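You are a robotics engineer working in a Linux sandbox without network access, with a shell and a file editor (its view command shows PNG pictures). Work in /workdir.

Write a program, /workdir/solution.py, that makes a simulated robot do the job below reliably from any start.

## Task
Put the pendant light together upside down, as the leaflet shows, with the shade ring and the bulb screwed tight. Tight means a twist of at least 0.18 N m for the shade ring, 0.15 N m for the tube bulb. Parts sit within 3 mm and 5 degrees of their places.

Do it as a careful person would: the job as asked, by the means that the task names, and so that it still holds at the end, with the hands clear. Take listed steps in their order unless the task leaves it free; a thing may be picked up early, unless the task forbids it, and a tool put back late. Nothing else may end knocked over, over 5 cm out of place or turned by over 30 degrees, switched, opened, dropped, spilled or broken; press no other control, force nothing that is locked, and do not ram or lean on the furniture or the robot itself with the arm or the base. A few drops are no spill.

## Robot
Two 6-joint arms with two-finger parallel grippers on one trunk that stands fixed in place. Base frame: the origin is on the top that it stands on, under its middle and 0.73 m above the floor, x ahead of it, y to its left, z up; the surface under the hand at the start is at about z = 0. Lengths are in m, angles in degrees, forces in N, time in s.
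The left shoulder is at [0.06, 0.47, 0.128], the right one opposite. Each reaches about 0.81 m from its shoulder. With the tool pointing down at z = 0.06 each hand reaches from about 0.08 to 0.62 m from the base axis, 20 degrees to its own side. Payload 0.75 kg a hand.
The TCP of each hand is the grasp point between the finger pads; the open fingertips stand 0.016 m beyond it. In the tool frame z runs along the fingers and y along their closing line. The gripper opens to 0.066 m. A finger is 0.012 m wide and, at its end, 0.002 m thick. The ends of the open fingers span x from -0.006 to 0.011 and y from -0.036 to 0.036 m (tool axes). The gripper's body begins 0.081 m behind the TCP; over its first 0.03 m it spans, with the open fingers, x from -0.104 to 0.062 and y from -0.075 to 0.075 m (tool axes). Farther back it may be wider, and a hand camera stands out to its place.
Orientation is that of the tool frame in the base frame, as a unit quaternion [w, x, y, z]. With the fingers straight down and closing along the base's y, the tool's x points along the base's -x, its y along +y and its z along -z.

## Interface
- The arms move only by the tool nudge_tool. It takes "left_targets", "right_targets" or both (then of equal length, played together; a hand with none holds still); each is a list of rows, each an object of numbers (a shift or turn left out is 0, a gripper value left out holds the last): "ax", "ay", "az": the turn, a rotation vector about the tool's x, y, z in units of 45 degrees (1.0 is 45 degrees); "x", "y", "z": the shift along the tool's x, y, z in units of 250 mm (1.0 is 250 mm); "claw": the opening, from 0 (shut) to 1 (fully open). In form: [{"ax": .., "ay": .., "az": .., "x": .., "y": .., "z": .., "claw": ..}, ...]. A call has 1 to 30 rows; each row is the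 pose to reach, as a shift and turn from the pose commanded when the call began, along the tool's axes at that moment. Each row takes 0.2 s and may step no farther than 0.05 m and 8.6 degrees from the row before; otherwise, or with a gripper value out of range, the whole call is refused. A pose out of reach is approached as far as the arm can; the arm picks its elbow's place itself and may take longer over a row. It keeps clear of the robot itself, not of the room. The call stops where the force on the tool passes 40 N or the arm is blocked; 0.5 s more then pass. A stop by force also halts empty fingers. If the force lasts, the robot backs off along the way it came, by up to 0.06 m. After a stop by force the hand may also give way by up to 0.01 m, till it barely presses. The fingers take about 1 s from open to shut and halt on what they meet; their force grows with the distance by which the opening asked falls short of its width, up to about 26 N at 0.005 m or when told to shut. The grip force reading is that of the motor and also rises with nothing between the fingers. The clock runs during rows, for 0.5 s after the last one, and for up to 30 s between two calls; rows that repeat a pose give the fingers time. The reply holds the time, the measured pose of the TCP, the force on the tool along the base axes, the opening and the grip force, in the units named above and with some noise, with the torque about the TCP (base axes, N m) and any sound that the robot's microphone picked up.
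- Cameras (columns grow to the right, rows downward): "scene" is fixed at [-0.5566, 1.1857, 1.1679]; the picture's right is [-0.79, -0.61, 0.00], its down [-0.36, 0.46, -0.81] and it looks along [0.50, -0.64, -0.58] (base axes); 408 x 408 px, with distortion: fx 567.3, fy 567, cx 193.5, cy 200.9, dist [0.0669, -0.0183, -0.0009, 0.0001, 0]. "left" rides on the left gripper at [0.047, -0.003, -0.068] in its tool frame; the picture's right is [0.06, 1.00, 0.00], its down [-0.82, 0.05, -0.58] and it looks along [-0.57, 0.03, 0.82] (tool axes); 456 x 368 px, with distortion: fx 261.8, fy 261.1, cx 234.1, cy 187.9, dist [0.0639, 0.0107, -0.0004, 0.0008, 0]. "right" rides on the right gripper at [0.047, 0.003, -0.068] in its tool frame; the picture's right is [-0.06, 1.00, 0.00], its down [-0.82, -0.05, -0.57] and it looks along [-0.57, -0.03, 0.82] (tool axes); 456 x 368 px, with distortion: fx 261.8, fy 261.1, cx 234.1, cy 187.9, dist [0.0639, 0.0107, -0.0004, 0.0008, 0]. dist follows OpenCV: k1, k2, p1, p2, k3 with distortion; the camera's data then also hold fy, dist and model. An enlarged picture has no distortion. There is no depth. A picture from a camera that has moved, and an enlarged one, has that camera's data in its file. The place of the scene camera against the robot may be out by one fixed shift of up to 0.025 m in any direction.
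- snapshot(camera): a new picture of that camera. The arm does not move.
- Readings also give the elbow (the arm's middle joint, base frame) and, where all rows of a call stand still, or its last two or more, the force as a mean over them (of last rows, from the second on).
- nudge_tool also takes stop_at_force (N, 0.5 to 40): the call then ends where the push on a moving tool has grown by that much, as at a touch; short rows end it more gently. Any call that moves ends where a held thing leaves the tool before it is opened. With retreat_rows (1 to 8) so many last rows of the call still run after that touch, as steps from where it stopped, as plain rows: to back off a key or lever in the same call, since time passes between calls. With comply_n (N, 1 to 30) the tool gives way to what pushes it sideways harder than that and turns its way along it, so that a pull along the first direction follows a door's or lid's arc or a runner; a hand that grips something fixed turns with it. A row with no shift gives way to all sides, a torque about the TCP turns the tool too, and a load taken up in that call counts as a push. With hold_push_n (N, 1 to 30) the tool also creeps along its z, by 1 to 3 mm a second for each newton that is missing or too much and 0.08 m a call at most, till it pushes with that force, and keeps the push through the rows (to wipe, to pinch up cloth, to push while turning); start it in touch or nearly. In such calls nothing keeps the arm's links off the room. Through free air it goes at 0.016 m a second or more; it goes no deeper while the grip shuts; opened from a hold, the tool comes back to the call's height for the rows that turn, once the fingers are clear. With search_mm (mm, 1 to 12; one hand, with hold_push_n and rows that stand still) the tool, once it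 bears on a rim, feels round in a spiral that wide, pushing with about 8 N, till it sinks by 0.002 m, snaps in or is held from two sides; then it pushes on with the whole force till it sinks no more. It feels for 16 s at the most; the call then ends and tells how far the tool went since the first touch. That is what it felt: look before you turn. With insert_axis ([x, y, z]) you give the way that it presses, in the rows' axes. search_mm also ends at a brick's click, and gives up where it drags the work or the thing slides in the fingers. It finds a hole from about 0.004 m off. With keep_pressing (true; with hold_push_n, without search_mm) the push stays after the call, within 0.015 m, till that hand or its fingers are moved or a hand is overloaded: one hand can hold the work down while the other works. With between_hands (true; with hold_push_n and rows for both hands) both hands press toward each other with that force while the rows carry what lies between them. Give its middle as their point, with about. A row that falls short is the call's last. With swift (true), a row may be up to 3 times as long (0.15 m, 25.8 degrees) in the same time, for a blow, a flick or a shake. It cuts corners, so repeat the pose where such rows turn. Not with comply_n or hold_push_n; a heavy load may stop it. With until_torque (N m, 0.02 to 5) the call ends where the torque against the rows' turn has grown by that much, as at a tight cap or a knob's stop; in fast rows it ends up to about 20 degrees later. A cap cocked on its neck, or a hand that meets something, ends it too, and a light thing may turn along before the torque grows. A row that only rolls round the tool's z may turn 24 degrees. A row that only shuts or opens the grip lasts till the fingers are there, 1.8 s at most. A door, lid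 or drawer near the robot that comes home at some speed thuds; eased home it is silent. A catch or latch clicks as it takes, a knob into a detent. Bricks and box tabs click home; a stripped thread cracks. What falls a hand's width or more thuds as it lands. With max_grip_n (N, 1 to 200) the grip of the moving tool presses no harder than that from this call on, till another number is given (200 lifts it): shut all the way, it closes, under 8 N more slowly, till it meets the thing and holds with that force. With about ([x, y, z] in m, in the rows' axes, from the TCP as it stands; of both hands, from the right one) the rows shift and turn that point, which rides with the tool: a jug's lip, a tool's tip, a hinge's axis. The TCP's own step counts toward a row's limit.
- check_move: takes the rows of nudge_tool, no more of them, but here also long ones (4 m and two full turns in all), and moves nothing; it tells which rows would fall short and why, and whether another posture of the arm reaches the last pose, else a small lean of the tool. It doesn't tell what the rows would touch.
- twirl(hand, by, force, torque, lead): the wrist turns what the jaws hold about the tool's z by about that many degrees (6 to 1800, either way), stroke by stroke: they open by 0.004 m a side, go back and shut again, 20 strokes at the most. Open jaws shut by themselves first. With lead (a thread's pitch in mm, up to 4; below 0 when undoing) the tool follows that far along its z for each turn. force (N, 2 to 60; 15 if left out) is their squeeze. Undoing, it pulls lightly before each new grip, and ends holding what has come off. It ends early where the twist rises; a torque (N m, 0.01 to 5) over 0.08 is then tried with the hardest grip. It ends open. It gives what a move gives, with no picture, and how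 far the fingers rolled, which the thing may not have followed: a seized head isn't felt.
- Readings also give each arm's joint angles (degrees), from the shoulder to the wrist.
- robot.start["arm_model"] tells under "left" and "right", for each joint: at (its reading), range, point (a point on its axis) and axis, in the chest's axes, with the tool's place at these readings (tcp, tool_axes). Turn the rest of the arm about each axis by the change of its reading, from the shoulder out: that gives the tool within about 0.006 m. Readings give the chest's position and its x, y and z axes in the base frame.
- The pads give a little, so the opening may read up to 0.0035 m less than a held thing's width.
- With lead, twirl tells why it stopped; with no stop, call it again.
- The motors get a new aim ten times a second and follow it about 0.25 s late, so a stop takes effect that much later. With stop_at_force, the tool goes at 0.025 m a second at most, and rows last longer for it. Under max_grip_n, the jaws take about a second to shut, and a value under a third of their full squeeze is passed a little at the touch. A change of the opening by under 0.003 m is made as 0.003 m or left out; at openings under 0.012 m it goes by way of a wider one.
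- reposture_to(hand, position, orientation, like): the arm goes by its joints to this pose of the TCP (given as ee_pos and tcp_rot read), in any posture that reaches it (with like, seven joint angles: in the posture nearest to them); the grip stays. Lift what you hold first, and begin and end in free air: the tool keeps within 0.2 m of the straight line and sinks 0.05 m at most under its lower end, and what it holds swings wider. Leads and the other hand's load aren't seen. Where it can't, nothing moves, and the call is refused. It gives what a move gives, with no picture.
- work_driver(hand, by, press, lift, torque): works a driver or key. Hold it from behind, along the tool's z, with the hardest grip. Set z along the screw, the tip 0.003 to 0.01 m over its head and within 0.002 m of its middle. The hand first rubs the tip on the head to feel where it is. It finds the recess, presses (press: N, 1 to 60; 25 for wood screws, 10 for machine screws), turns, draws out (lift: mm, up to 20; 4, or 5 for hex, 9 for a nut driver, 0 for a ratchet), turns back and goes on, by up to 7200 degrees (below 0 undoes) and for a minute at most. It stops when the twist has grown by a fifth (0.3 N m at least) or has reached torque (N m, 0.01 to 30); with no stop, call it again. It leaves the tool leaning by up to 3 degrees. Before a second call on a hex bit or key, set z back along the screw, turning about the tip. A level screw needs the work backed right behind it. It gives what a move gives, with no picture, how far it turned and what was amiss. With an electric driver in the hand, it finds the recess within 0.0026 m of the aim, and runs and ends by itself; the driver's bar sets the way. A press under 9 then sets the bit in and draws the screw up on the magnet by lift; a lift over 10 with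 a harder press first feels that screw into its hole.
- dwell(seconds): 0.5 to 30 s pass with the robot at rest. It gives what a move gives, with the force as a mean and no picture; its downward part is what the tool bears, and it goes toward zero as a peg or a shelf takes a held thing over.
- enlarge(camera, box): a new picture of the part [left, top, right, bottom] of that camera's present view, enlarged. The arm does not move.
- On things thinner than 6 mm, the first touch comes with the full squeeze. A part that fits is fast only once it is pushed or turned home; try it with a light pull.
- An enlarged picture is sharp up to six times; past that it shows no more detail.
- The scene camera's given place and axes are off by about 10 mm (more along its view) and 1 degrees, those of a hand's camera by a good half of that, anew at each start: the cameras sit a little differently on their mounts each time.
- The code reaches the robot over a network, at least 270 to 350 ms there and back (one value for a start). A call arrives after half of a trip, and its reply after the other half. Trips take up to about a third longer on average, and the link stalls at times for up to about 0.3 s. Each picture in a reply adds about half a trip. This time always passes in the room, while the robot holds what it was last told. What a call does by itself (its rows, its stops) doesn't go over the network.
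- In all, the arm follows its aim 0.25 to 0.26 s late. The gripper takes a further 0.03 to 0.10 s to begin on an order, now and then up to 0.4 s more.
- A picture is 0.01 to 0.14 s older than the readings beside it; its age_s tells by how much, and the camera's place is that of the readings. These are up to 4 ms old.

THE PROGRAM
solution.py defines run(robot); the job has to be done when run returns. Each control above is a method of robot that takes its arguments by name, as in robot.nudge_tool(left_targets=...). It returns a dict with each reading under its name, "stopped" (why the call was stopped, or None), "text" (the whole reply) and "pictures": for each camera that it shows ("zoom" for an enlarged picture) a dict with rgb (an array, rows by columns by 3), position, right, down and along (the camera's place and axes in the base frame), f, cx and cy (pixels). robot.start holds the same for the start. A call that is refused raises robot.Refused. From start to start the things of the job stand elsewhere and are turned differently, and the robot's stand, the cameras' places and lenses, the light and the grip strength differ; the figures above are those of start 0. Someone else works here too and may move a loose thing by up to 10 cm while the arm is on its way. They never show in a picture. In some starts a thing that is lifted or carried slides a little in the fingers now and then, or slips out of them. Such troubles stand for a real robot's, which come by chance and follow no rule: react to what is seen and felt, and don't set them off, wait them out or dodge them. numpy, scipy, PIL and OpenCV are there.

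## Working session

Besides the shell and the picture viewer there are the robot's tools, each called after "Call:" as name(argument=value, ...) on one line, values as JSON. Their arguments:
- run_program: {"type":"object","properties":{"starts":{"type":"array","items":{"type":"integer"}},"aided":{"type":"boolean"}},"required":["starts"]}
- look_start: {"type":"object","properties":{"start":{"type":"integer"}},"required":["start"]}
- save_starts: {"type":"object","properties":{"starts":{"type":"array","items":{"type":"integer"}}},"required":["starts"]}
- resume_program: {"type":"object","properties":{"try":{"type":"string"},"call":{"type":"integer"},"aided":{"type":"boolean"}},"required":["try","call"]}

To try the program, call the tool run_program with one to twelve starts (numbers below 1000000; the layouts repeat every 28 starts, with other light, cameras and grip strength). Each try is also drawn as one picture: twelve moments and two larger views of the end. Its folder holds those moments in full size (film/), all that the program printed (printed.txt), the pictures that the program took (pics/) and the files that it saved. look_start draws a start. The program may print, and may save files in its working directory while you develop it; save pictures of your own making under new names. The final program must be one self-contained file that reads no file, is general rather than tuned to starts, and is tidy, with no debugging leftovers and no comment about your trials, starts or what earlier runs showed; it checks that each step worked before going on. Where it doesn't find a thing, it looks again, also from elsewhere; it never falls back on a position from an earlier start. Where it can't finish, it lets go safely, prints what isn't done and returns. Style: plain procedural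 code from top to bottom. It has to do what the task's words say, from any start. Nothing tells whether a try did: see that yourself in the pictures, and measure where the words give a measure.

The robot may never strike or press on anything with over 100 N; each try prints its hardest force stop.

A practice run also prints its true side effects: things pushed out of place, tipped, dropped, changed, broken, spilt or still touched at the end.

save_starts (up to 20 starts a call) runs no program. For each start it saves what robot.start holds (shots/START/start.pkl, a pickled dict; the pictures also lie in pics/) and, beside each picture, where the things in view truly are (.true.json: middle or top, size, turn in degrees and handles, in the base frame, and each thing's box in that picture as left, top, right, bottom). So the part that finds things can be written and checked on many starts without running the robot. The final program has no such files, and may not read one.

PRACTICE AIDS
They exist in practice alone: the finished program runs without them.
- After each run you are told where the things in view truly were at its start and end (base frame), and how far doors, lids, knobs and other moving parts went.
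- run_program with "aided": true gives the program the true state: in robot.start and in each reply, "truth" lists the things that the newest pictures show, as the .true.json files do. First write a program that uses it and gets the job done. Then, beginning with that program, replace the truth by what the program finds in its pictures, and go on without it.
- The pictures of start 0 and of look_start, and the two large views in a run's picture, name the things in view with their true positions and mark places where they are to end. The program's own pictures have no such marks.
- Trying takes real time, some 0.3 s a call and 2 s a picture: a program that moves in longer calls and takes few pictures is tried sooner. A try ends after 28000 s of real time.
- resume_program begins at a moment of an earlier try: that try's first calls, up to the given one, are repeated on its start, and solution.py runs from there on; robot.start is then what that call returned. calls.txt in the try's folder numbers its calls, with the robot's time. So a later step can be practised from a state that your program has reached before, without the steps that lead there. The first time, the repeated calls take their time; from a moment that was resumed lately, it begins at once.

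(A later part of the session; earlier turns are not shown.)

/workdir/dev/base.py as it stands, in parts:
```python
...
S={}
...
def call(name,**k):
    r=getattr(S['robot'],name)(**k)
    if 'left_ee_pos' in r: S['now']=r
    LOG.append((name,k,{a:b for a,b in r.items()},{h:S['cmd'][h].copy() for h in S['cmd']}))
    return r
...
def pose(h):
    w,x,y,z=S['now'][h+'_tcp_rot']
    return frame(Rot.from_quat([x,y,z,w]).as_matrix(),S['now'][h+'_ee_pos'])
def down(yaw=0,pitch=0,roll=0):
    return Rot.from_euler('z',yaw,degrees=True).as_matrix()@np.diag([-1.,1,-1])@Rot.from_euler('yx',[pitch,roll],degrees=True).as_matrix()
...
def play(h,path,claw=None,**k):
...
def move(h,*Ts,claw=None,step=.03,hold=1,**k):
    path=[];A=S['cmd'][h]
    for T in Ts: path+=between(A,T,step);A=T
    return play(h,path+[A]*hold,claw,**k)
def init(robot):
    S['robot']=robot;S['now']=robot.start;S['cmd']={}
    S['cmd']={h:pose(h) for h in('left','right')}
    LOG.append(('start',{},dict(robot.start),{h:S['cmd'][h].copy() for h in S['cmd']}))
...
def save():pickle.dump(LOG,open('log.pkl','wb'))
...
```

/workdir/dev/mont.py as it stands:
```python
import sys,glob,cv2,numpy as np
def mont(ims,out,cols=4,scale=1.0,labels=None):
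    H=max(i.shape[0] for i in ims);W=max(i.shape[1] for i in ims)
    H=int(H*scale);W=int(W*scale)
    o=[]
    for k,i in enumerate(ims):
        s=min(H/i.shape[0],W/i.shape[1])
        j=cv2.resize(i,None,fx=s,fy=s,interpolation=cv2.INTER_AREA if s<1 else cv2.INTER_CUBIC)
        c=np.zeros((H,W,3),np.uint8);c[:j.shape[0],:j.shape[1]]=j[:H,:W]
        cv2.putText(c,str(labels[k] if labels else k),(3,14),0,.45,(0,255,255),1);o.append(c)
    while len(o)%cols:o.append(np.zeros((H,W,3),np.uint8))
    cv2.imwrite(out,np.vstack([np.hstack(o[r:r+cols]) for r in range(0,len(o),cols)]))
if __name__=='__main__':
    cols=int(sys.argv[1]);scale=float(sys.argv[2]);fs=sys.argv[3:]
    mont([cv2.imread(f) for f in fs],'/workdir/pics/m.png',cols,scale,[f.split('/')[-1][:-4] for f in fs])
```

View /workdir/pics/m.png

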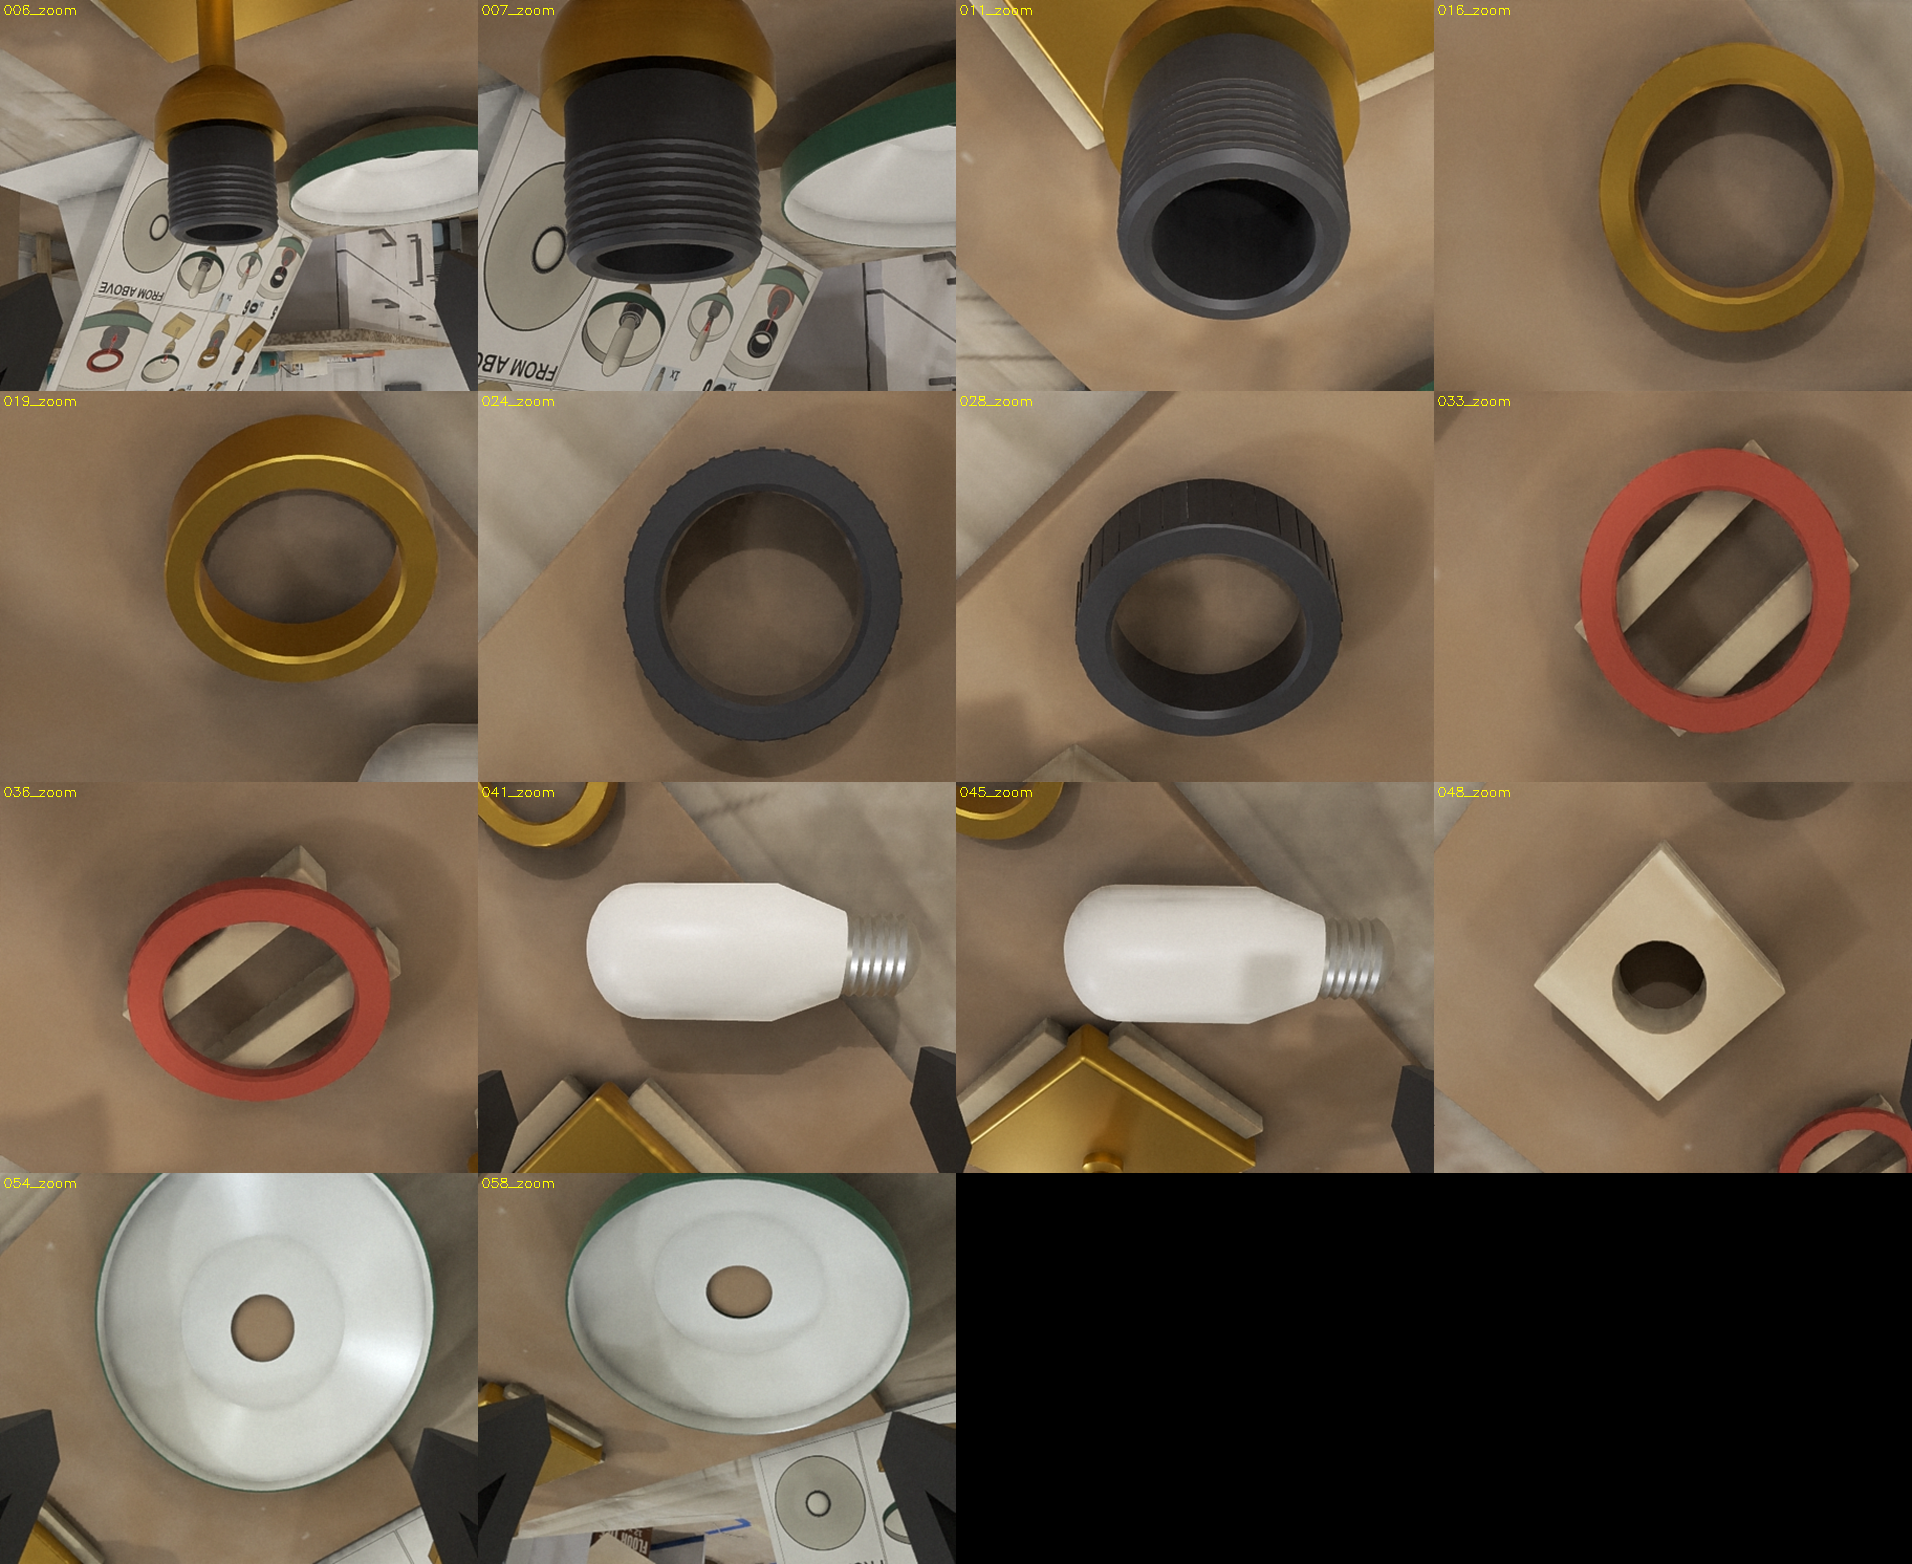

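```bash
cd /workdir; cat > dev/vis0.py <<'E'
import numpy as np, cv2, pickle, sys
from scipy.spatial.transform import Rotation as Rot
from scipy.ndimage import map_coordinates, gaussian_filter1d
from scipy.optimize import least_squares
def frame(R,p):
    T=np.eye(4);T[:3,:3]=R;T[:3,3]=p;return T
inv=np.linalg.inv
def camT(c): 
    return frame(Rot.from_matrix(np.c_[c['right'],c['down'],c['along']]).as_matrix(),c['position'])
def pix(c,q):
    z=np.maximum(q[:,2],1e-3);x,y=q[:,0]/z,q[:,1]/z
    if 'dist' in c:
        k1,k2,p1,p2,k3=c['dist']; r2=x*x+y*y; s=1+k1*r2+k2*r2*r2
        x,y=x*s+2*p1*x*y+p2*(r2+2*x*x),y*s+p1*(r2+2*y*y)+2*p2*x*y
    return np.c_[c['f']*x+c['cx'],c.get('fy',c['f'])*y+c['cy']]
def ap(T,P): return P@T[:3,:3].T+T[:3,3]
def step(v): return frame(Rot.from_rotvec(v[3:6]).as_matrix(),v[:3])
def hits(prof,o,d):
    p=np.array(prof);r0,z0=p[:-1].T;dr,dz=np.diff(p,axis=0).T
    dz=np.where(abs(dz)<1e-6,1e-6,dz);k=dr/dz
    A=r0+k*(o[2]-z0);B=k*d[:,2:]
    a=(d[:,:2]**2).sum(1)[:,None]-B*B;b=(d[:,:2]@o[:2])[:,None]-A*B;c=o[:2]@o[:2]-A*A
    with np.errstate(all='ignore'):
        s=np.sqrt(b*b-a*c);t=np.stack([(-b+s)/a,(-b-s)/a]);u=(o[2]+t*d[:,2:]-z0)/dz
        flat=abs(dz)<2e-6
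        tf=(z0-o[2])/d[:,2:];rf=np.hypot(o[0]+tf*d[:,:1],o[1]+tf*d[:,1:2]);uf=(rf-r0)/dr
        t=np.where(flat,tf,t);u=np.where(flat,uf,u)
    return np.where((u>=0)&(u<=1)&(t>0),t,np.inf).min((0,2))
def circle(r,z,n=48):
    a=np.arange(n)*2*np.pi/n
    return np.c_[r*np.cos(a),r*np.sin(a),np.full(n,z)],np.c_[-np.sin(a),np.cos(a),np.zeros(n)]
def outline(prof,eye,n=48):
    P,T=[],[]
    for (r,z),(r1,z1) in zip(prof[:-1],prof[1:]):
        if r>0: p,t=circle(r,z,n);P.append(p);T.append(t)
        if abs(z1-z)>1e-3:
            k=(r1-r)/(z1-z);c=(r+k*(eye[2]-z))/max(np.hypot(*eye[:2]),1e-6)
            if abs(c)<1:
                for a in np.arctan2(eye[1],eye[0])+np.array([1,-1])*np.arccos(c):
                    m=int(abs(z1-z)/.003)+1;u=(np.arange(m)+.5)/m;rr=r+u*(r1-r)
                    P.append(np.c_[rr*np.cos(a),rr*np.sin(a),z+u*(z1-z)]);T.append(np.tile([k*np.cos(a),k*np.sin(a),1],(m,1)))
    P=np.vstack(P);T=np.vstack(T);N=np.cross(T,P-eye);N/=np.linalg.norm(N,axis=1)[:,None]
    a=np.isfinite(hits(prof,eye,P+1e-4*N-eye));b=np.isfinite(hits(prof,eye,P-1e-4*N-eye))
    N[a]*=-1
    return P[a!=b],N[a!=b]
def maps(rgb):
    f=cv2.GaussianBlur(rgb.astype(np.float32),(0,0),.6);L=np.log(f+12)
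    a=L[...,0]-L[...,1];b=L[...,1]-L[...,2];v=L.mean(2)
    sg=lambda x:1/(1+np.exp(-x))
    return dict(gold=sg((b-.55)*8)*sg((.6-a)*10),red=sg((a-.52)*10)*sg((.6-b)*8),green=sg((-a-.15)*8),
      black=sg((4.45-v)*6)*sg((.28-a-b)*14)*sg((a+.2)*15),white=sg((v-4.95)*8)*sg((.2-a-b)*25),lum=v/2,f=f)
def search(c,M,q,qn,rng,f=None):
    u=pix(c,q);n=pix(c,q+1e-4*qn)-u;n/=np.linalg.norm(n,axis=1)[:,None]+1e-12
    s=np.arange(-rng-2,rng+2.01,.5);X=u[:,None]+s[None,:,None]*n[:,None]
    v=map_coordinates(M,[X[...,1],X[...,0]],order=1,cval=np.nan)
    g=np.nan_to_num(v[:,:-6]-v[:,6:],nan=0);s2=s[3:-3]
    i=np.argmax(g*(1-.3*(s2/(rng+1))**2),1);k=np.arange(len(i));st=g[k,i]
    if f is not None:
        v=np.stack([map_coordinates(f[...,j],[X[...,1],X[...,0]],order=1,mode='nearest') for j in range(3)],-1)
        g=np.linalg.norm(v[:,2:-4]-v[:,4:-2],axis=2)
        i=np.argmax(np.where(abs(np.arange(len(s2))-i[:,None])<=3,g,-1),1)
    i=np.clip(i,1,len(s2)-2);a,b,cc=g[k,i-1],g[k,i],g[k,i+1]
    off=s2[i]+.5*np.clip(.5*(a-cc)/np.minimum(a-2*b+cc,-1e-6),-1,1)
    return u+off[:,None]*n,n,st
def draw(c,U,scale=2,col=(255,0,255),im=None):
    if im is None: im=cv2.resize(c['rgb'][...,::-1],None,fx=scale,fy=scale,interpolation=cv2.INTER_CUBIC)
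    for x,y in U:
        if abs(x)<2000 and abs(y)<2000: cv2.circle(im,(int(((x+.5)*scale-.5)*16),int(((y+.5)*scale-.5)*16)),14,col,-1,cv2.LINE_AA,4)
    return im
def fit(c,feats,T,sig,rngs=(16,10,6,3,2),extra=None):
    """T: object->camera. feats(eye,extra)->[(P,N,map)]"""
    M=maps(c['rgb']);T0=T.copy();v=np.zeros(6);sig=np.array(sig,float)
    for rng in rngs:
        T=T0@step(v);eye=inv(T)[:3,3];P=[];U=[];Nn=[];W=[];I=[]
        for j,(p,n,m) in enumerate(feats(eye)):
            if not len(p): continue
            u,nn,st=search(c,M[m],ap(T,p),n@T[:3,:3].T,rng,M['f'])
            P.append(p);U.append(u);Nn.append(nn);W.append(np.clip(st/.4,0,1)*(st>.15));I.append(np.full(len(p),j))
        P,U,Nn,W,I=map(np.concatenate,(P,U,Nn,W,I))
        res=lambda v:((pix(c,ap(T0@step(v),P))-U)*Nn).sum(1)
        for it in range(5):
            r=res(v);J=np.stack([(res(v+1e-5*e)-r)/1e-5 for e in np.eye(6)],1)
            w=W/(1+(r/(rng/4))**2)
            v=v-np.linalg.solve(J.T@(J*w[:,None])+np.diag(1/sig**2),J.T@(w*r)+v/sig**2)
    r=res(v)
    return T0@step(v),dict(P=P,U=U,r=r,W=W,I=I,N=Nn)
def pics(run):
    L=pickle.load(open(run+'/log.pkl','rb'));o=[]
    for e in L:
        if e[0] in('snapshot','enlarge'): o.append((list(e[2]['pictures'].values())[0],e))
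    return L,o
def ringp(ro,ri,h,c=.0008,ci=.001): return [(ri+ci,0),(ro-c,0),(ro,c),(ro,h-c),(ro-c,h),(ri+ci,h),(ri,h-ci),(ri,ci),(ri+ci,0)]
E
cat > dev/meas.py <<'E'
from vis0 import *
from mont import mont
L,P=pics('/workdir/runs/007_start2')
Z=[p for p,e in P if e[0]=='enlarge']
tr={t['name']:t for t in L[0][2]['truth']}
ims=[]
def coarse(c,T,feats):
    M=maps(c['rgb']);best=None
    F=feats(inv(T)[:3,3])
    for dx in np.arange(-.02,.021,.001):
      for dy in np.arange(-.02,.021,.001):
        T1=T.copy();T1[:2,3]+=[dx,dy];s=0
        for p,n,m in F:
            a=pix(c,ap(T1,p-.002*n));b=pix(c,ap(T1,p+.002*n))
            s+=(map_coordinates(M[m],a.T[::-1],order=0)-map_coordinates(M[m],b.T[::-1],order=0)).sum()
        if best is None or s>best[0]:best=(s,T1)
    return best[1]
for i,n,m,prof in[(3,'brass collar','gold',ringp(.0265,.0195,.012)),(4,'brass collar','gold',ringp(.0265,.0195,.012)),(5,'shade ring','black',ringp(.0263,.0192,.014)),(6,'shade ring','black',ringp(.0263,.0192,.014)),(7,'fibre washer','red',ringp(.027,.0195,.004,.0002,.0002)),(8,'fibre washer','red',ringp(.027,.0195,.004,.0002,.0002))]:
    c=Z[i];t=tr[n];T=inv(camT(c))@frame(np.eye(3),t['centre'][:2]+[t['foot_top_z'][0]])
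    feats=lambda eye:[(*outline(prof,eye),m)]
    T1=coarse(c,T,feats);T1,o=fit(c,feats,T1,[.02,.02,.02,.1,.1,1e-4])
    W=camT(c)@T1;rad=np.hypot(*o['P'][:,:2].T);px=T1[2,3]/c['f']*1000
    print(n,np.round((W[:3,3]-(camT(c)@T)[:3,3])*1000,1),np.round(np.degrees(W[:2,2]),2),'res outer/inner mm',np.round([np.median(o['r'][rad>.024])*px,np.median(o['r'][rad<.024])*px],2),'rms px',np.round(np.median(abs(o['r'])),2))
    ims.append(draw(c,pix(c,ap(T1,o['P'])),1))
mont(ims,'/workdir/pics/m.png',3)
E
cd dev; python3 meas.py
```

```text
brass collar [-9.7  7.9  9. ] [ 2.  -1.9] res outer/inner mm [0.08 0.09] rms px 0.41
brass collar [-15.8   0.1   7.5] [ 1.67 -1.37] res outer/inner mm [ 0.   -0.02] rms px 0.37
shade ring [-3.9  7.2 11.4] [-3.94  2.01] res outer/inner mm [0.01 0.19] rms px 0.9
shade ring [-3.1 -0.2 14.1] [-1.77 -2.57] res outer/inner mm [0.01 0.09] rms px 0.32
fibre washer [-4.4  7.2  8.1] [ 0.93 -1.21] res outer/inner mm [0.09 0.3 ] rms px 0.92
fibre washer [-3.8  1.5 10.2] [-1.89 -3.83] res outer/inner mm [0.35 0.2 ] rms px 1.19
```

```bash
cd /workdir; cat > dev/world.py <<'E'
from vis0 import *
from mont import mont
PLATE_Z=.032
SOCK=[(0,.110),(.019,.110),(.019,.140),(.0172,.142),(0,.142)]
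SHADE=[(.0205,0),(.048,0),(.095,.031),(.095,.043),(.0935,.043),(.0935,.0315),(.047,.0015),(.0205,.0015),(.0205,0)]
def square(eye,half,z,n=14):
    P=[];N=[]
    for k in range(4):
        o=np.array([np.cos(k*np.pi/2),np.sin(k*np.pi/2),0]);t=np.array([-o[1],o[0],0])
        hx=half[k%2];hy=half[1-k%2]
        if eye@o<hx:
            P.append(o*hx+np.linspace(-.9,.9,n)[:,None]*hy*t+[0,0,z]);N.append(np.tile(o,(n,1)))
    P=np.vstack(P);N=np.vstack(N);T=np.c_[-N[:,1],N[:,0],0*N[:,0]]
    n3=np.cross(T,P-eye);n3*=np.sign((n3*N).sum(1))[:,None];return P,n3/np.linalg.norm(n3,axis=1)[:,None]
def rim(r,z,eye,n=48,sign=1):
    P,T=circle(r,z,n);N=np.cross(T,P-eye);N*=sign*np.sign((N[:,:2]*P[:,:2]).sum(1))[:,None]
    return P,N/np.linalg.norm(N,axis=1)[:,None]
def fingermask(c):
    v=cv2.GaussianBlur(c['rgb'].astype(np.float32).max(2),(0,0),1)<75
    v=cv2.morphologyEx(v.astype(np.uint8),cv2.MORPH_OPEN,np.ones((5,5)))
    return v
def worldfeats(tr,mask=None):
    b=np.array(tr['pendant body']['centre'][:2]+[0.])
    def feats(eye):
        F=[]
        p,n=square(eye-b,[.0597,.0597],PLATE_Z)
        ok=~np.isfinite(hits([(0,.09),(.026,.09),(.026,.145),(0,.145)],eye-b,p-(eye-b)));F.append((p[ok]+b,n[ok],'gold'))
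        p,n=outline(SOCK,eye-b);k=p[:,2]>.112;F.append((p[k]+b,n[k],'black'))
        for nm,m,prof in[('brass collar','gold',ringp(.0265,.0195,.012)),('shade ring','black',ringp(.0263,.0191,.014)),('fibre washer','red',ringp(.027,.0193,.004,.0002,.0002))]:
            t=tr[nm]
            o=np.array(t['centre'][:2]+[t['foot_top_z'][0]]);p,n=outline(prof,eye-o,24);F.append((p+o,n,m))
        o=np.array(tr['enamel shade']['centre'][:2]+[.012])
        p,n=rim(.0935,.043,eye-o);F.append((p+o,n,'white'))
        p,n=rim(.0205,.0015,eye-o,16,-1);F.append((p+o,n,'white'))
        return F
    return feats
def locate(c,tr,fmask):
    T=inv(camT(c));M=maps(c['rgb']);feats0=worldfeats(tr)
    def vis(T):
        def feats(eye):
            o=[]
            for p,n,m in feats0(eye):
                q=ap(T,p);u=pix(c,q);k=(q[:,2]>.02)&(u[:,0]>4)&(u[:,0]<452)&(u[:,1]>4)&(u[:,1]<364)&(np.hypot(q[:,0],q[:,1])<1.3*q[:,2])
                k[k]&=~fmask[u[k,1].astype(int),u[k,0].astype(int)]
                o.append((p[k],n[k],m))
            return o
        return feats
    F=vis(T)(inv(T)[:3,3]);best=(-1,0)
    Mb={m:cv2.GaussianBlur(M[m],(0,0),2) for m in('gold','black','red','white')}
    for ax in np.arange(-7,7.1,.7):
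      for ay in np.arange(-7,7.1,.7):
       for az in(-4,0,4):
        T1=frame(Rot.from_rotvec([ax,ay,az],degrees=True).as_matrix(),[0,0,0])@T;s=0
        for p,n,m in F:
            if len(p):
                s+=(map_coordinates(Mb[m],pix(c,ap(T1,p-.003*n)).T[::-1],order=0)-map_coordinates(Mb[m],pix(c,ap(T1,p+.003*n)).T[::-1],order=0)).sum()
        if s>best[0]:best=(s,T1)
    T1=best[1]
    for rn in((12,8,5),(5,3,2,2)):
        T1,o=fit(c,vis(T1),T1,[.1,.1,.1,.3,.3,.3],rn)
    return inv(T1),o
E
cat > dev/calib.py <<'E'
from world import *
import sys
out={}
for run in sys.argv[1:]:
    L,P=pics('/workdir/runs/'+run);tr={t['name']:t for t in L[0][2]['truth']};ims=[]
    for h in('right','left'):
        Q=[(p,e) for p,e in P if e[1]['camera']==h and e[0]=='snapshot'][:16]
        fm=np.median([p['rgb'].max(2) for p,e in Q],0)<70
        fm=np.percentile([p['rgb'].max(2) for p,e in Q],80,0)<80
        fm=cv2.dilate(fm.astype(np.uint8),np.ones((11,11)))>0
        for c,e in Q:
            W,o=locate(c,tr,fm);r=e[2];w,x,y,z=r[h+'_tcp_rot'];Tt=frame(Rot.from_quat([x,y,z,w]).as_matrix(),r[h+'_ee_pos'])
            X=inv(Tt)@camT(c);Tr=W@inv(X);E=inv(Tt)@Tr
            good=o['W']>.5
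            print(h[0],np.round(np.array(r[h+'_joint angles'])[[0,1,3,4,5,6]]).astype(int),'tool rot',np.round(Rot.from_matrix(E[:3,:3]).as_rotvec(degrees=True),1),'world rot',np.round(Rot.from_matrix(Tr[:3,:3]@Tt[:3,:3].T).as_rotvec(degrees=True),1),'dp',np.round((Tr-Tt)[:3,3]*1000,1),good.sum(),np.round(np.median(abs(o['r'][good])),2),[round(float(np.median(o['r'][good&(o['I']==j)])),1) if (good&(o['I']==j)).sum()>5 else '-' for j in(0,1,5,6)])
            ims.append(draw(c,pix(c,ap(inv(W),o['P'])),1))
            out.setdefault((run,h),[]).append(dict(W=W,C=camT(c),T=Tt,q=r[h+'_joint angles'],cmd=e[3][h],n=good.sum(),med=np.median(abs(o['r'][good])),model=L[0][2]['arm_model'][h]))
    mont(ims[:16],'/workdir/pics/m.png',4,.9)
pickle.dump(out,open('calib.pkl','wb'))
E
cd dev; time python3 calib.py 005_start0
```

```text
Traceback (most recent call last):
  File "/workdir/dev/calib.py", line 12, in <module>
    W,o=locate(c,tr,fm);r=e[2];w,x,y,z=r[h+'_tcp_rot'];Tt=frame(Rot.from_quat([x,y,z,w]).as_matrix(),r[h+'_ee_pos'])
                                       ~^^^^^^^^^^^^^^
KeyError: 'right_tcp_rot'

real	0m1.292s
user	0m1.351s
sys	0m0.080s
```

```bash
cd /workdir/dev; python3 - <<'E'
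from vis0 import *
L,P=pics('/workdir/runs/005_start0');print(P[0][1][2].keys(),P[0][1][2]['text'])
s=open('vis0.py').read()
s=s.replace("""    for e in L:
        if e[0] in('snapshot','enlarge'): o.append""","""    for e in L:
        if 'left_ee_pos' in e[2]: last=e[2]
        for k in last: e[2].setdefault(k,last[k])
        if e[0] in('snapshot','enlarge'): o.append""")
open('vis0.py','w').write(s)
E
time python3 calib.py 005_start0
```

```text
dict_keys(['stopped', 'text', 'taken', 'truth', 'pictures']) taken
r [ 69  10  69   0 101  39] tool rot [-1.3  0.9  3.2] world rot [ 0.7  1.4 -3.2] dp [ -0.8 -10.8  -2.4] 252 0.4 [0.3, -0.1, 0.1, '-']
r [67 15 71  0 94  7] tool rot [-1.6 -0.2  3.4] world rot [ 1.   1.3 -3.4] dp [ 3.2 -8.2 -3. ] 210 0.38 [0.4, -0.2, -0.1, -0.2]
r [ 66  32  49   0 100   6] tool rot [-1.8 -0.2  3.3] world rot [ 1.1  1.4 -3.3] dp [ 4.3 -7.9 -4. ] 127 0.31 [0.4, -0.2, 0.0, -0.3]
r [ 66  32  49  -1 100 -44] tool rot [-1.  -1.9  3.4] world rot [ 1.4  1.6 -3.4] dp [ 6.9 -1.8 -4. ] 120 0.32 [1.0, -0.2, 0.0, -0.3]
r [ 66  32  49  -1  99 -94] tool rot [ 0.7 -1.8  3.2] world rot [ 1.3  1.5 -3.2] dp [ 3.2  4.2 -4.1] 96 0.26 [1.5, -0.1, -0.8, -0.2]
r [ 66  32  49   0 100  56] tool rot [-0.7  0.9  3.7] world rot [ 0.5  0.9 -3.7] dp [-3.  -9.6 -3. ] 178 0.43 [0.2, -0.3, '-', '-']
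r [ 66  32  49   0  99 105] tool rot [0.9 1.6 3.3] world rot [ 0.3  1.8 -3.3] dp [-8.4 -5.7 -2. ] 219 0.47 [0.4, -0.5, '-', '-']
r [66 32 54 -1 95  6] tool rot [-1.6 -0.2  3.3] world rot [ 1.   1.3 -3.3] dp [ 4.1 -8.  -3.5] 124 0.28 [0.5, -0.2, -0.0, -0.3]
r [67 16 77 -3 68  7] tool rot [-0.9 -0.6  3.8] world rot [ 1.6  1.5 -3.3] dp [ 4.6 -6.7 -5.4] 111 0.3 [0.4, 0.0, -0.2, -0.4]
r [68  6 98 -9 38 13] tool rot [-0.6 -0.4  4.9] world rot [ 2.1  2.9 -3.4] dp [ 8.1 -6.4 -5.8] 106 0.26 ['-', -0.0, -0.1, -0.5]
r [ 62   1 106   0  73   2] tool rot [-1.3 -0.2  4.4] world rot [ 0.8  1.  -4.4] dp [ 2.3 -6.9 -2.8] 93 0.37 [-0.0, 0.5, '-', 0.2]
r [ 69  -5 128  -4  43  12] tool rot [-0.1  0.5  6.3] world rot [ 0.5  1.7 -6.1] dp [-11.1 -22.3   3.7] 47 0.22 [-0.0, '-', -0.1, '-']
r [ 41   8  85   0  87 -59] tool rot [-0.8 -1.9  3.7] world rot [ 1.7  1.1 -3.8] dp [ 6.4 -2.2 -1.8] 199 0.38 [-0.1, 0.1, -0.1, 0.3]
r [ 41  17  92  10  69 -82] tool rot [ 0.4 -2.1  4.3] world rot [ 1.7  1.3 -4.3] dp [ 6.5  1.  -1.8] 156 0.36 [-0.3, '-', -0.1, '-']
r [ 70 -24 120  -3  69  11] tool rot [-1.2 -0.   4.3] world rot [ 1.2  2.  -3.8] dp [ 2.1 -7.3 -4.2] 225 0.36 [-0.0, -0.1, -0.0, 0.4]
r [74  3 83 -1 95 73] tool rot [0.1 2.1 3.5] world rot [-0.   2.1 -3.5] dp [-3.6 -8.1  0.1] 173 0.46 [-0.0, 0.0, '-', '-']
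l [ 70  14  64   0 102  40] tool rot [-1.1 -2.5  1.7] world rot [-0.3 -2.8 -1.7] dp [ 6.6 -8.9 -6. ] 228 0.31 [0.4, -0.1, -0.1, -0.0]
l [68 19 65  0 96  8] tool rot [-2.4 -1.6  2. ] world rot [-0.2 -2.9 -2. ] dp [  3.3 -11.5  -5.3] 292 0.37 [0.5, -0.2, '-', '-']
l [ 67  37  39   0 104   7] tool rot [-2.3 -1.7  1.6] world rot [-0.4 -2.8 -1.6] dp [  2.7 -12.2  -7.2] 290 0.35 [0.7, -0.1, '-', '-']
l [ 67  37  39   0 103  57] tool rot [-0.2 -1.4  1.2] world rot [-0.1 -1.4 -1.2] dp [ 7.9 -7.3 -7.1] 90 0.28 [0.6, -0.1, '-', '-']
l [ 67  37  39   0 104 107] tool rot [ 1.9 -1.6  1.6] world rot [-0.5 -2.4 -1.6] dp [ 4.4 -0.7 -6.8] 117 0.37 [0.4, -0.2, -0.2, '-']
l [ 67  38  39   0 104 -43] tool rot [-3.1  0.5  1.6] world rot [-0.6 -3.1 -1.6] dp [ -3.9 -13.   -7.4] 209 0.36 [1.1, -0.1, '-', '-']
l [ 67  38  39   0 104 -93] tool rot [-2.1  2.7  1.5] world rot [-1.  -3.2 -1.5] dp [-9.  -8.1 -7.9] 174 0.46 [0.9, -0.1, '-', '-']
l [67 37 44  0 99  6] tool rot [-2.4 -1.7  1.9] world rot [-0.3 -2.9 -1.9] dp [  2.5 -12.6  -7.1] 283 0.37 [1.8, -0.1, '-', '-']
l [68 20 72 -3 69  8] tool rot [-1.9 -1.8  3.1] world rot [-0.1 -3.4 -2.3] dp [  3.3 -15.   -2.1] 221 0.33 ['-', -0.0, '-', '-']
l [69  9 94 -9 39 14] tool rot [-0.8 -1.8  4. ] world rot [ 0.  -3.6 -2.6] dp [ -0.6 -16.5   4.3] 200 0.37 ['-', -0.0, '-', '-']
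l [ 64   4 102   0  73   4] tool rot [-2.7 -1.6  3.2] world rot [-0.1 -3.2 -3.2] dp [  4.2 -12.   -6.6] 95 0.39 [-0.0, 0.4, 0.0, '-']
l [ 70  -2 124  -4  44  13] tool rot [-1.3 -1.9  4.2] world rot [-0.4 -2.9 -3.7] dp [  0.3 -14.1  -2.8] 109 0.32 [0.0, '-', '-', '-']
l [ 42  10  83   1  87 -58] tool rot [-2.7  1.8  2.6] world rot [ 1.3 -3.  -2.5] dp [  0.7 -10.   -5.8] 264 0.51 [-0.6, 0.1, -0.1, -0.6]
l [ 42  19  89  11  70 -80] tool rot [-1.9  2.4  3.6] world rot [ 0.9 -3.4 -3.2] dp [-2.7 -9.4 -6.5] 128 0.32 [-0.2, '-', '-', '-']
l [ 71 -21 118  -3  68  12] tool rot [-2.  -1.9  3.3] world rot [-0.2 -3.4 -2.7] dp [  5.4 -13.9  -2. ] 174 0.28 [0.1, -0.0, 0.1, '-']
l [75  6 78 -1 96 74] tool rot [-0.9 -1.2  0.7] world rot [ 0.9 -1.2 -0.7] dp [ 14.2 -14.   -2.4] 67 0.29 [-0.4, 0.1, 0.1, '-']
real	0m17.443s
user	0m17.297s
sys	0m0.330s
```

View /workdir/pics/m.png

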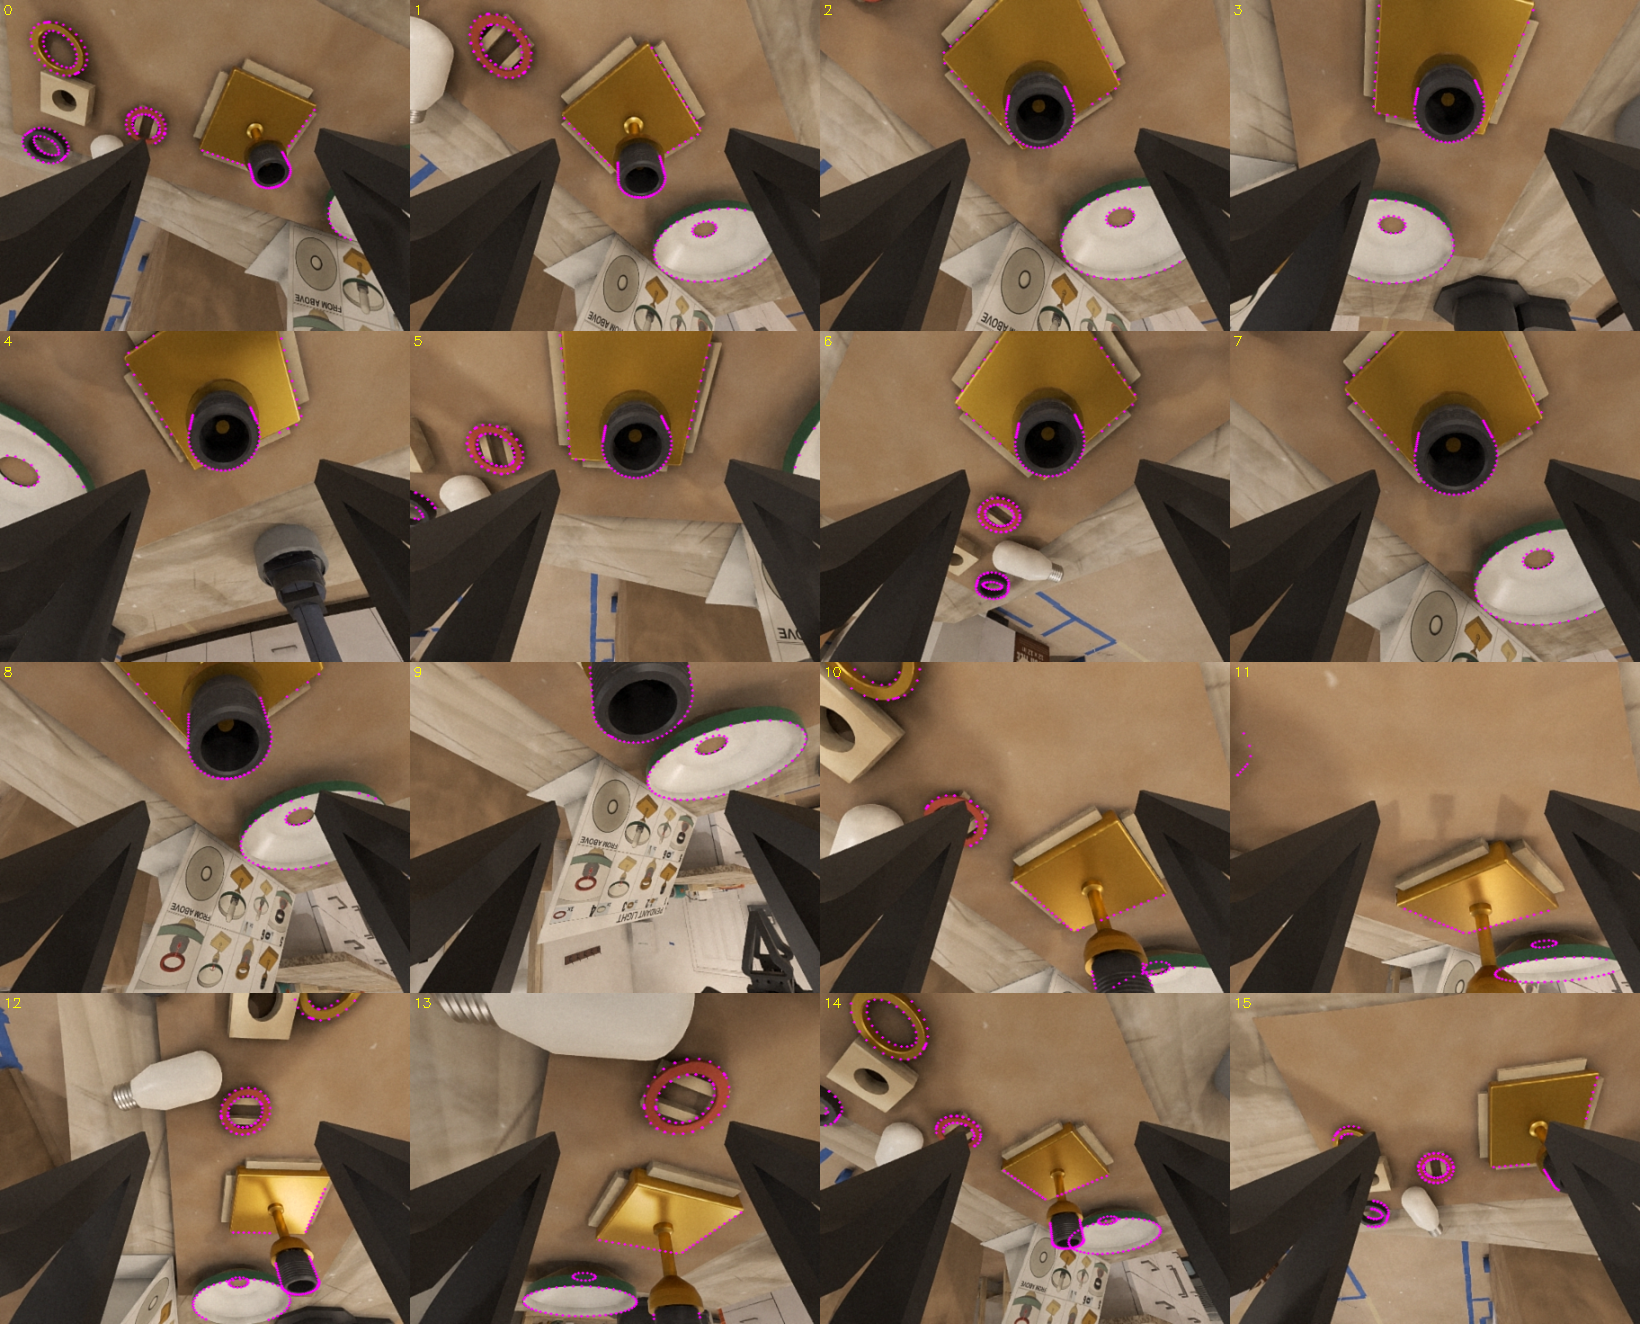

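```bash
cd /workdir/dev; sed -i 's/dict(W=W,/dict(o=o,c={k:v for k,v in c.items() if k!="rgb"},W=W,/' calib.py; python3 calib.py 005_start0 005_start2 > /dev/null; cat > kinfit.py <<'E'
from vis0 import *
D=pickle.load(open('calib.pkl','rb'))
J=[0,1,3,4,5,6]
def fk(m,q):
    T=np.eye(4);ax=[];pt=[]
    for j in J:
        a=np.array(m['axis'][j]);a=a/np.linalg.norm(a);p=np.array(m['point'][j])+[0,0,.128]
        ax.append(T[:3,:3]@a);pt.append(ap(T,p[None])[0])
        R=Rot.from_rotvec(a*np.radians(q[j]-m['at'][j])).as_matrix();T=T@frame(R,p-R@p)
    return T@frame(Rot.from_matrix(np.array(m['tool_axes']).T).as_matrix(),np.array(m['tcp'])+[0,0,.128]),np.array(ax),np.array(pt)
def ik(m,T,q):
    q=np.array(q,float)
    for i in range(6):
        F,ax,pt=fk(m,q);e=np.r_[T[:3,3]-F[:3,3],Rot.from_matrix(T[:3,:3]@F[:3,:3].T).as_rotvec()]
        Jm=np.c_[np.cross(ax,F[:3,3]-pt),ax].T;q[J]+=np.degrees(np.linalg.solve(Jm,e))
    return q
if __name__=='__main__':
  for key,V in D.items():
    V=[v for v in V if v['n']>90]
    m=V[0]['model']
    print(key,len(V),'fk err mm',np.round([np.linalg.norm(fk(m,v['q'])[0][:3,3]-v['T'][:3,3])*1000 for v in V],1).max())
    X=[inv(v['T'])@v['C'] for v in V];print(' mount spread',np.round(np.std([x[:3,3] for x in X],0)*1000,2),np.round(np.mean([x[:3,3] for x in X],0)*1000,1))
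    X0=frame(Rot.from_matrix([x[:3,:3] for x in X]).mean().as_matrix(),np.mean([x[:3,3] for x in X],0))
    for v in V:
        F,ax,pt=fk(m,v['q']);v['F']=F
        g=lambda j,p:ax[j]@np.cross(p-pt[j],[0,0,-1])
        com=F[:3,3]-.09*F[:3,2]
        v['g']=np.array([0,(g(1,com)*1+g(1,(pt[2]+pt[4])/2)*1+g(1,pt[2])*.6),g(2,com)+g(2,(pt[2]+pt[4])/2),g(3,com),g(4,com),0])
    for name,free in[('offsets+mount',list(range(12))+[24,25,26]),('+sag',list(range(12))+[13,14,15,16,24,25,26]),('+gain',list(range(12))+[13,14,15,16]+list(range(18,24))+[24,25,26])]:
        def camera(x,v):
            q=np.array(v['q'],float);q[J]+=x[:6]+x[12:18]*v['g']+x[18:24]*np.radians(np.array(v['q'])[J])
            return fk(m,q)[0]@inv(v['F'])@v['C']@inv(X0)@step(np.r_[x[6:9]/1000,np.radians(x[9:12])])@X0
        def full(z): x=np.zeros(27);x[free]=z;return x
        def res(z,sep=False):
            x=full(z);R=[]
            for v in V:
                o=v['o'];P=o['P'].copy();k=o['I']==0;P[k,2]+=x[24]/1000
                k=o['I']==1;P[k,:2]+=x[25:27]/1000*0
                R.append((((pix(v['c'],ap(inv(camera(x,v)),P))-o['U'])*o['N']).sum(1))[(o['W']>.5)&(abs(o['r'])<1.5)])
            return R if sep else np.r_[np.concatenate(R),z/3]
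        s=least_squares(res,np.zeros(len(free)),loss='soft_l1');x=full(s.x)
        print(' ',name,'q',np.round(x[:6],2),'mount',np.round(x[6:12],2),'sag',np.round(x[13:17],1),'gain',np.round(x[18:24],1),'plate',round(x[24],1))
        print('     px',np.round([np.sqrt(np.mean(r**2)) for r in res(s.x,True)],1))
E
python3 kinfit.py
```

```text
('005_start0', 'right') 15 fk err mm 0.8
 mount spread [0.23 0.26 0.19] [ 46.7   3.  -68.7]
  offsets+mount q [-0.69 -0.37  0.26  1.85  0.16  3.09] mount [ 2.98 -7.86  4.53  0.28 -0.49 -0.1 ] sag [0. 0. 0. 0.] gain [0. 0. 0. 0. 0. 0.] plate -0.3
     px [0.6 0.6 0.7 0.6 0.8 0.7 0.8 0.6 0.7 0.8 0.7 0.7 0.6 0.7 0.7]
  +sag q [-0.71 -0.77  0.21  1.87  0.02  4.92] mount [ 2.42 -7.83  4.65  0.34 -0.4  -1.95] sag [0.3 0.5 1.7 0.1] gain [0. 0. 0. 0. 0. 0.] plate -0.2
     px [0.6 0.6 0.7 0.6 0.7 0.6 0.7 0.6 0.7 0.8 0.8 0.7 0.6 0.6 0.7]
  +gain q [-0.96 -0.67  0.05  1.87 -0.2   2.8 ] mount [ 2.56 -7.74  4.7   0.33 -0.4   0.16] sag [ 0.   0.7 -2.7  1.6] gain [ 0.2  0.3  0.1 -0.1  0.1  0. ] plate -0.3
     px [0.6 0.6 0.6 0.5 0.7 0.6 0.7 0.6 0.7 0.8 0.8 0.6 0.6 0.6 0.7]
('005_start0', 'left') 14 fk err mm 0.7
 mount spread [0.22 0.17 0.15] [ 47.   -3.2 -68.1]
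  offsets+mount q [ 1.47 -0.3   0.11 -2.71 -1.45 -2.58] mount [-7.55  0.38  8.97 -0.3   0.23 -1.46] sag [0. 0. 0. 0.] gain [0. 0. 0. 0. 0. 0.] plate -0.1
     px [0.7 0.7 0.7 1.  0.7 0.9 0.7 0.8 1.  1.2 1.1 1.4 1.1 1.2]
  +sag q [ 1.45 -0.78  0.38 -2.67 -1.62 -1.4 ] mount [-7.9   0.18  9.62 -0.33  0.35 -0.27] sag [ 0.3 -0.   1.6  1.2] gain [0. 0. 0. 0. 0. 0.] plate 0.1
     px [0.7 0.7 0.7 1.  0.7 0.8 0.6 0.8 1.  1.2 1.2 1.4 0.9 1.2]
  +gain q [ 1.49 -1.04  0.62 -2.65 -1.25 -1.6 ] mount [-7.8   0.24  9.17 -0.3   0.36 -0.52] sag [ 0.9 -0.3 24.3 -2.3] gain [-0.  -0.6 -0.1  2.2 -0.2  0.1] plate 0.2
     px [0.7 0.7 0.6 0.9 0.7 0.9 0.6 0.9 0.9 1.3 1.4 1.3 0.8 1. ]
('005_start2', 'right') 13 fk err mm 0.8
 mount spread [0.43 0.44 0.2 ] [ 46.6   2.6 -68.8]
  offsets+mount q [ 0.32  0.91 -0.43 -2.13  1.39  0.2 ] mount [-3.71  0.95  4.28  0.07 -0.7   1.14] sag [0. 0. 0. 0.] gain [0. 0. 0. 0. 0. 0.] plate -0.3
     px [0.9 0.7 0.7 0.5 1.  0.7 0.8 0.8 1.1 0.9 2.1 0.9 0.8]
  +sag q [ 0.36  1.36 -0.75 -2.2   1.69 -0.26] mount [-3.38  0.89  5.09  0.   -0.77  1.6 ] sag [ -0.3  -0.2 -12.7   4. ] gain [0. 0. 0. 0. 0. 0.] plate 0.0
     px [1.  0.8 0.6 0.6 0.8 0.6 0.7 0.7 1.  1.  1.1 0.7 0.7]
  +gain q [ 0.78  0.96 -0.71 -2.25  0.35 -0.75] mount [-3.22  0.88  5.18 -0.04 -0.78  2.11] sag [ 0.2 -1.4 -0.   7.4] gain [-0.4 -0.1  0.4  1.2  0.8 -0. ] plate -0.2
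     px [0.7 0.7 0.6 0.6 0.7 0.6 0.6 0.6 1.2 0.8 0.7 0.6 0.7]
('005_start2', 'left') 13 fk err mm 0.7
 mount spread [0.44 0.37 1.45] [ 47.5  -3.2 -68.4]
  offsets+mount q [-0.39 -0.15  0.13  2.35 -0.57 -3.51] mount [-2.13  0.67  1.46 -0.67 -0.61 -3.85] sag [0. 0. 0. 0.] gain [0. 0. 0. 0. 0. 0.] plate -0.3
     px [1.2 0.7 2.5 1.5 1.8 2.4 1.1 0.9 0.8 0.9 0.9 1.5 1.1]
  +sag q [-0.45 -1.31  0.48  2.46 -0.75 -3.62] mount [-3.09  0.58  4.45 -0.76 -0.37 -3.96] sag [0.6 0.1 7.5 5.7] gain [0. 0. 0. 0. 0. 0.] plate 0.1
     px [1.2 0.7 2.4 1.3 1.6 2.3 1.  0.9 0.7 0.9 0.8 1.3 1. ]
  +gain q [-0.97 -1.34 -1.08  2.44  1.96 -4.1 ] mount [-3.46  0.63  5.22 -0.83 -0.59 -4.36] sag [  0.6   3.5   2.2 -16.3] gain [ 0.5  0.1 -0.2 -0.7 -1.3 -0.4] plate 0.2
     px [0.9 0.7 1.5 1.8 2.  1.7 0.7 0.8 0.7 0.8 0.9 0.9 0.8]
```

```bash
cd /workdir; cat > dev/exp3.py <<'E'
J=[0,1,3,4,5,6]
def ap(T,P): return P@T[:3,:3].T+T[:3,3]
def fk(m,q):
    T=np.eye(4);ax=[];pt=[]
    for j in J:
        a=np.array(m['axis'][j]);a=a/np.linalg.norm(a);p=np.array(m['point'][j])+[0,0,.128]
        ax.append(T[:3,:3]@a);pt.append(ap(T,p[None])[0])
        R=Rot.from_rotvec(a*np.radians(q[j]-m['at'][j])).as_matrix();T=T@frame(R,p-R@p)
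    return T@frame(Rot.from_matrix(np.array(m['tool_axes']).T).as_matrix(),np.array(m['tcp'])+[0,0,.128]),np.array(ax),np.array(pt)
def ik(m,T,q):
    q=np.array(q,float)
    for i in range(6):
        F,ax,pt=fk(m,q);e=np.r_[T[:3,3]-F[:3,3],Rot.from_matrix(T[:3,:3]@F[:3,:3].T).as_rotvec()]
        Jm=np.c_[np.cross(ax,F[:3,3]-pt),ax].T;q[J]+=np.degrees(np.linalg.solve(Jm,e))
    return q
def run(robot):
    init(robot);h='right';m=robot.start['arm_model'][h];out=[]
    rng=np.random.default_rng(0)
    def rec(tag):
        qm=ik(m,pose(h),S['now'][h+'_joint angles']);qc=ik(m,S['cmd'][h],qm);out.append((tag,qm,qc,S['now'][h+'_ft_force'],S['now'][h+'_ft_torque'],S['now']['t']))
    try:
        move('left',frame(down(0),[0.3,0.35,0.26]))
        for P in([.28,-.02,.19],[.25,-.25,.1]):
            T=frame(down(50),P);x,y,z,w=Rot.from_matrix(T[:3,:3]).as_quat()
            r=call('reposture_to',hand=h,position=P,orientation=[w,x,y,z]);S['cmd'][h]=T;rec('rep');print(r['text'][:200].replace('\n',' '))
            q0=out[-1][2].copy()
            def goq(qs):
                play(h,[fk(m,q)[0] for q in qs])
            u=np.array([1,1,0,1,1.5,1.5,1.5])
            for k in [.2,.4,.6,.8,1,1.2,1,.8,.6,.4,.2,0,-.2,-.4,-.6,-.8]:
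                goq([q0+k*u]);rec('ramp')
            call('dwell',seconds=1);rec('dwell');call('dwell',seconds=3);rec('dwell')
            for i in range(8):
                goq([q0+rng.uniform(-1.5,1.5,7)*u]*2);rec('jump')
            for i in range(5):
                q=q0+rng.uniform(-1.5,1.5,7)*u
                goq([q+a*u for a in(.8,-.7,.6,-.5,.4,-.3,.2,0)]);rec('dither')
    finally: save();pickle.dump(out,open('out.pkl','wb'))
E
cat dev/base.py dev/exp3.py > solution.py
```

```text
(no output)
```

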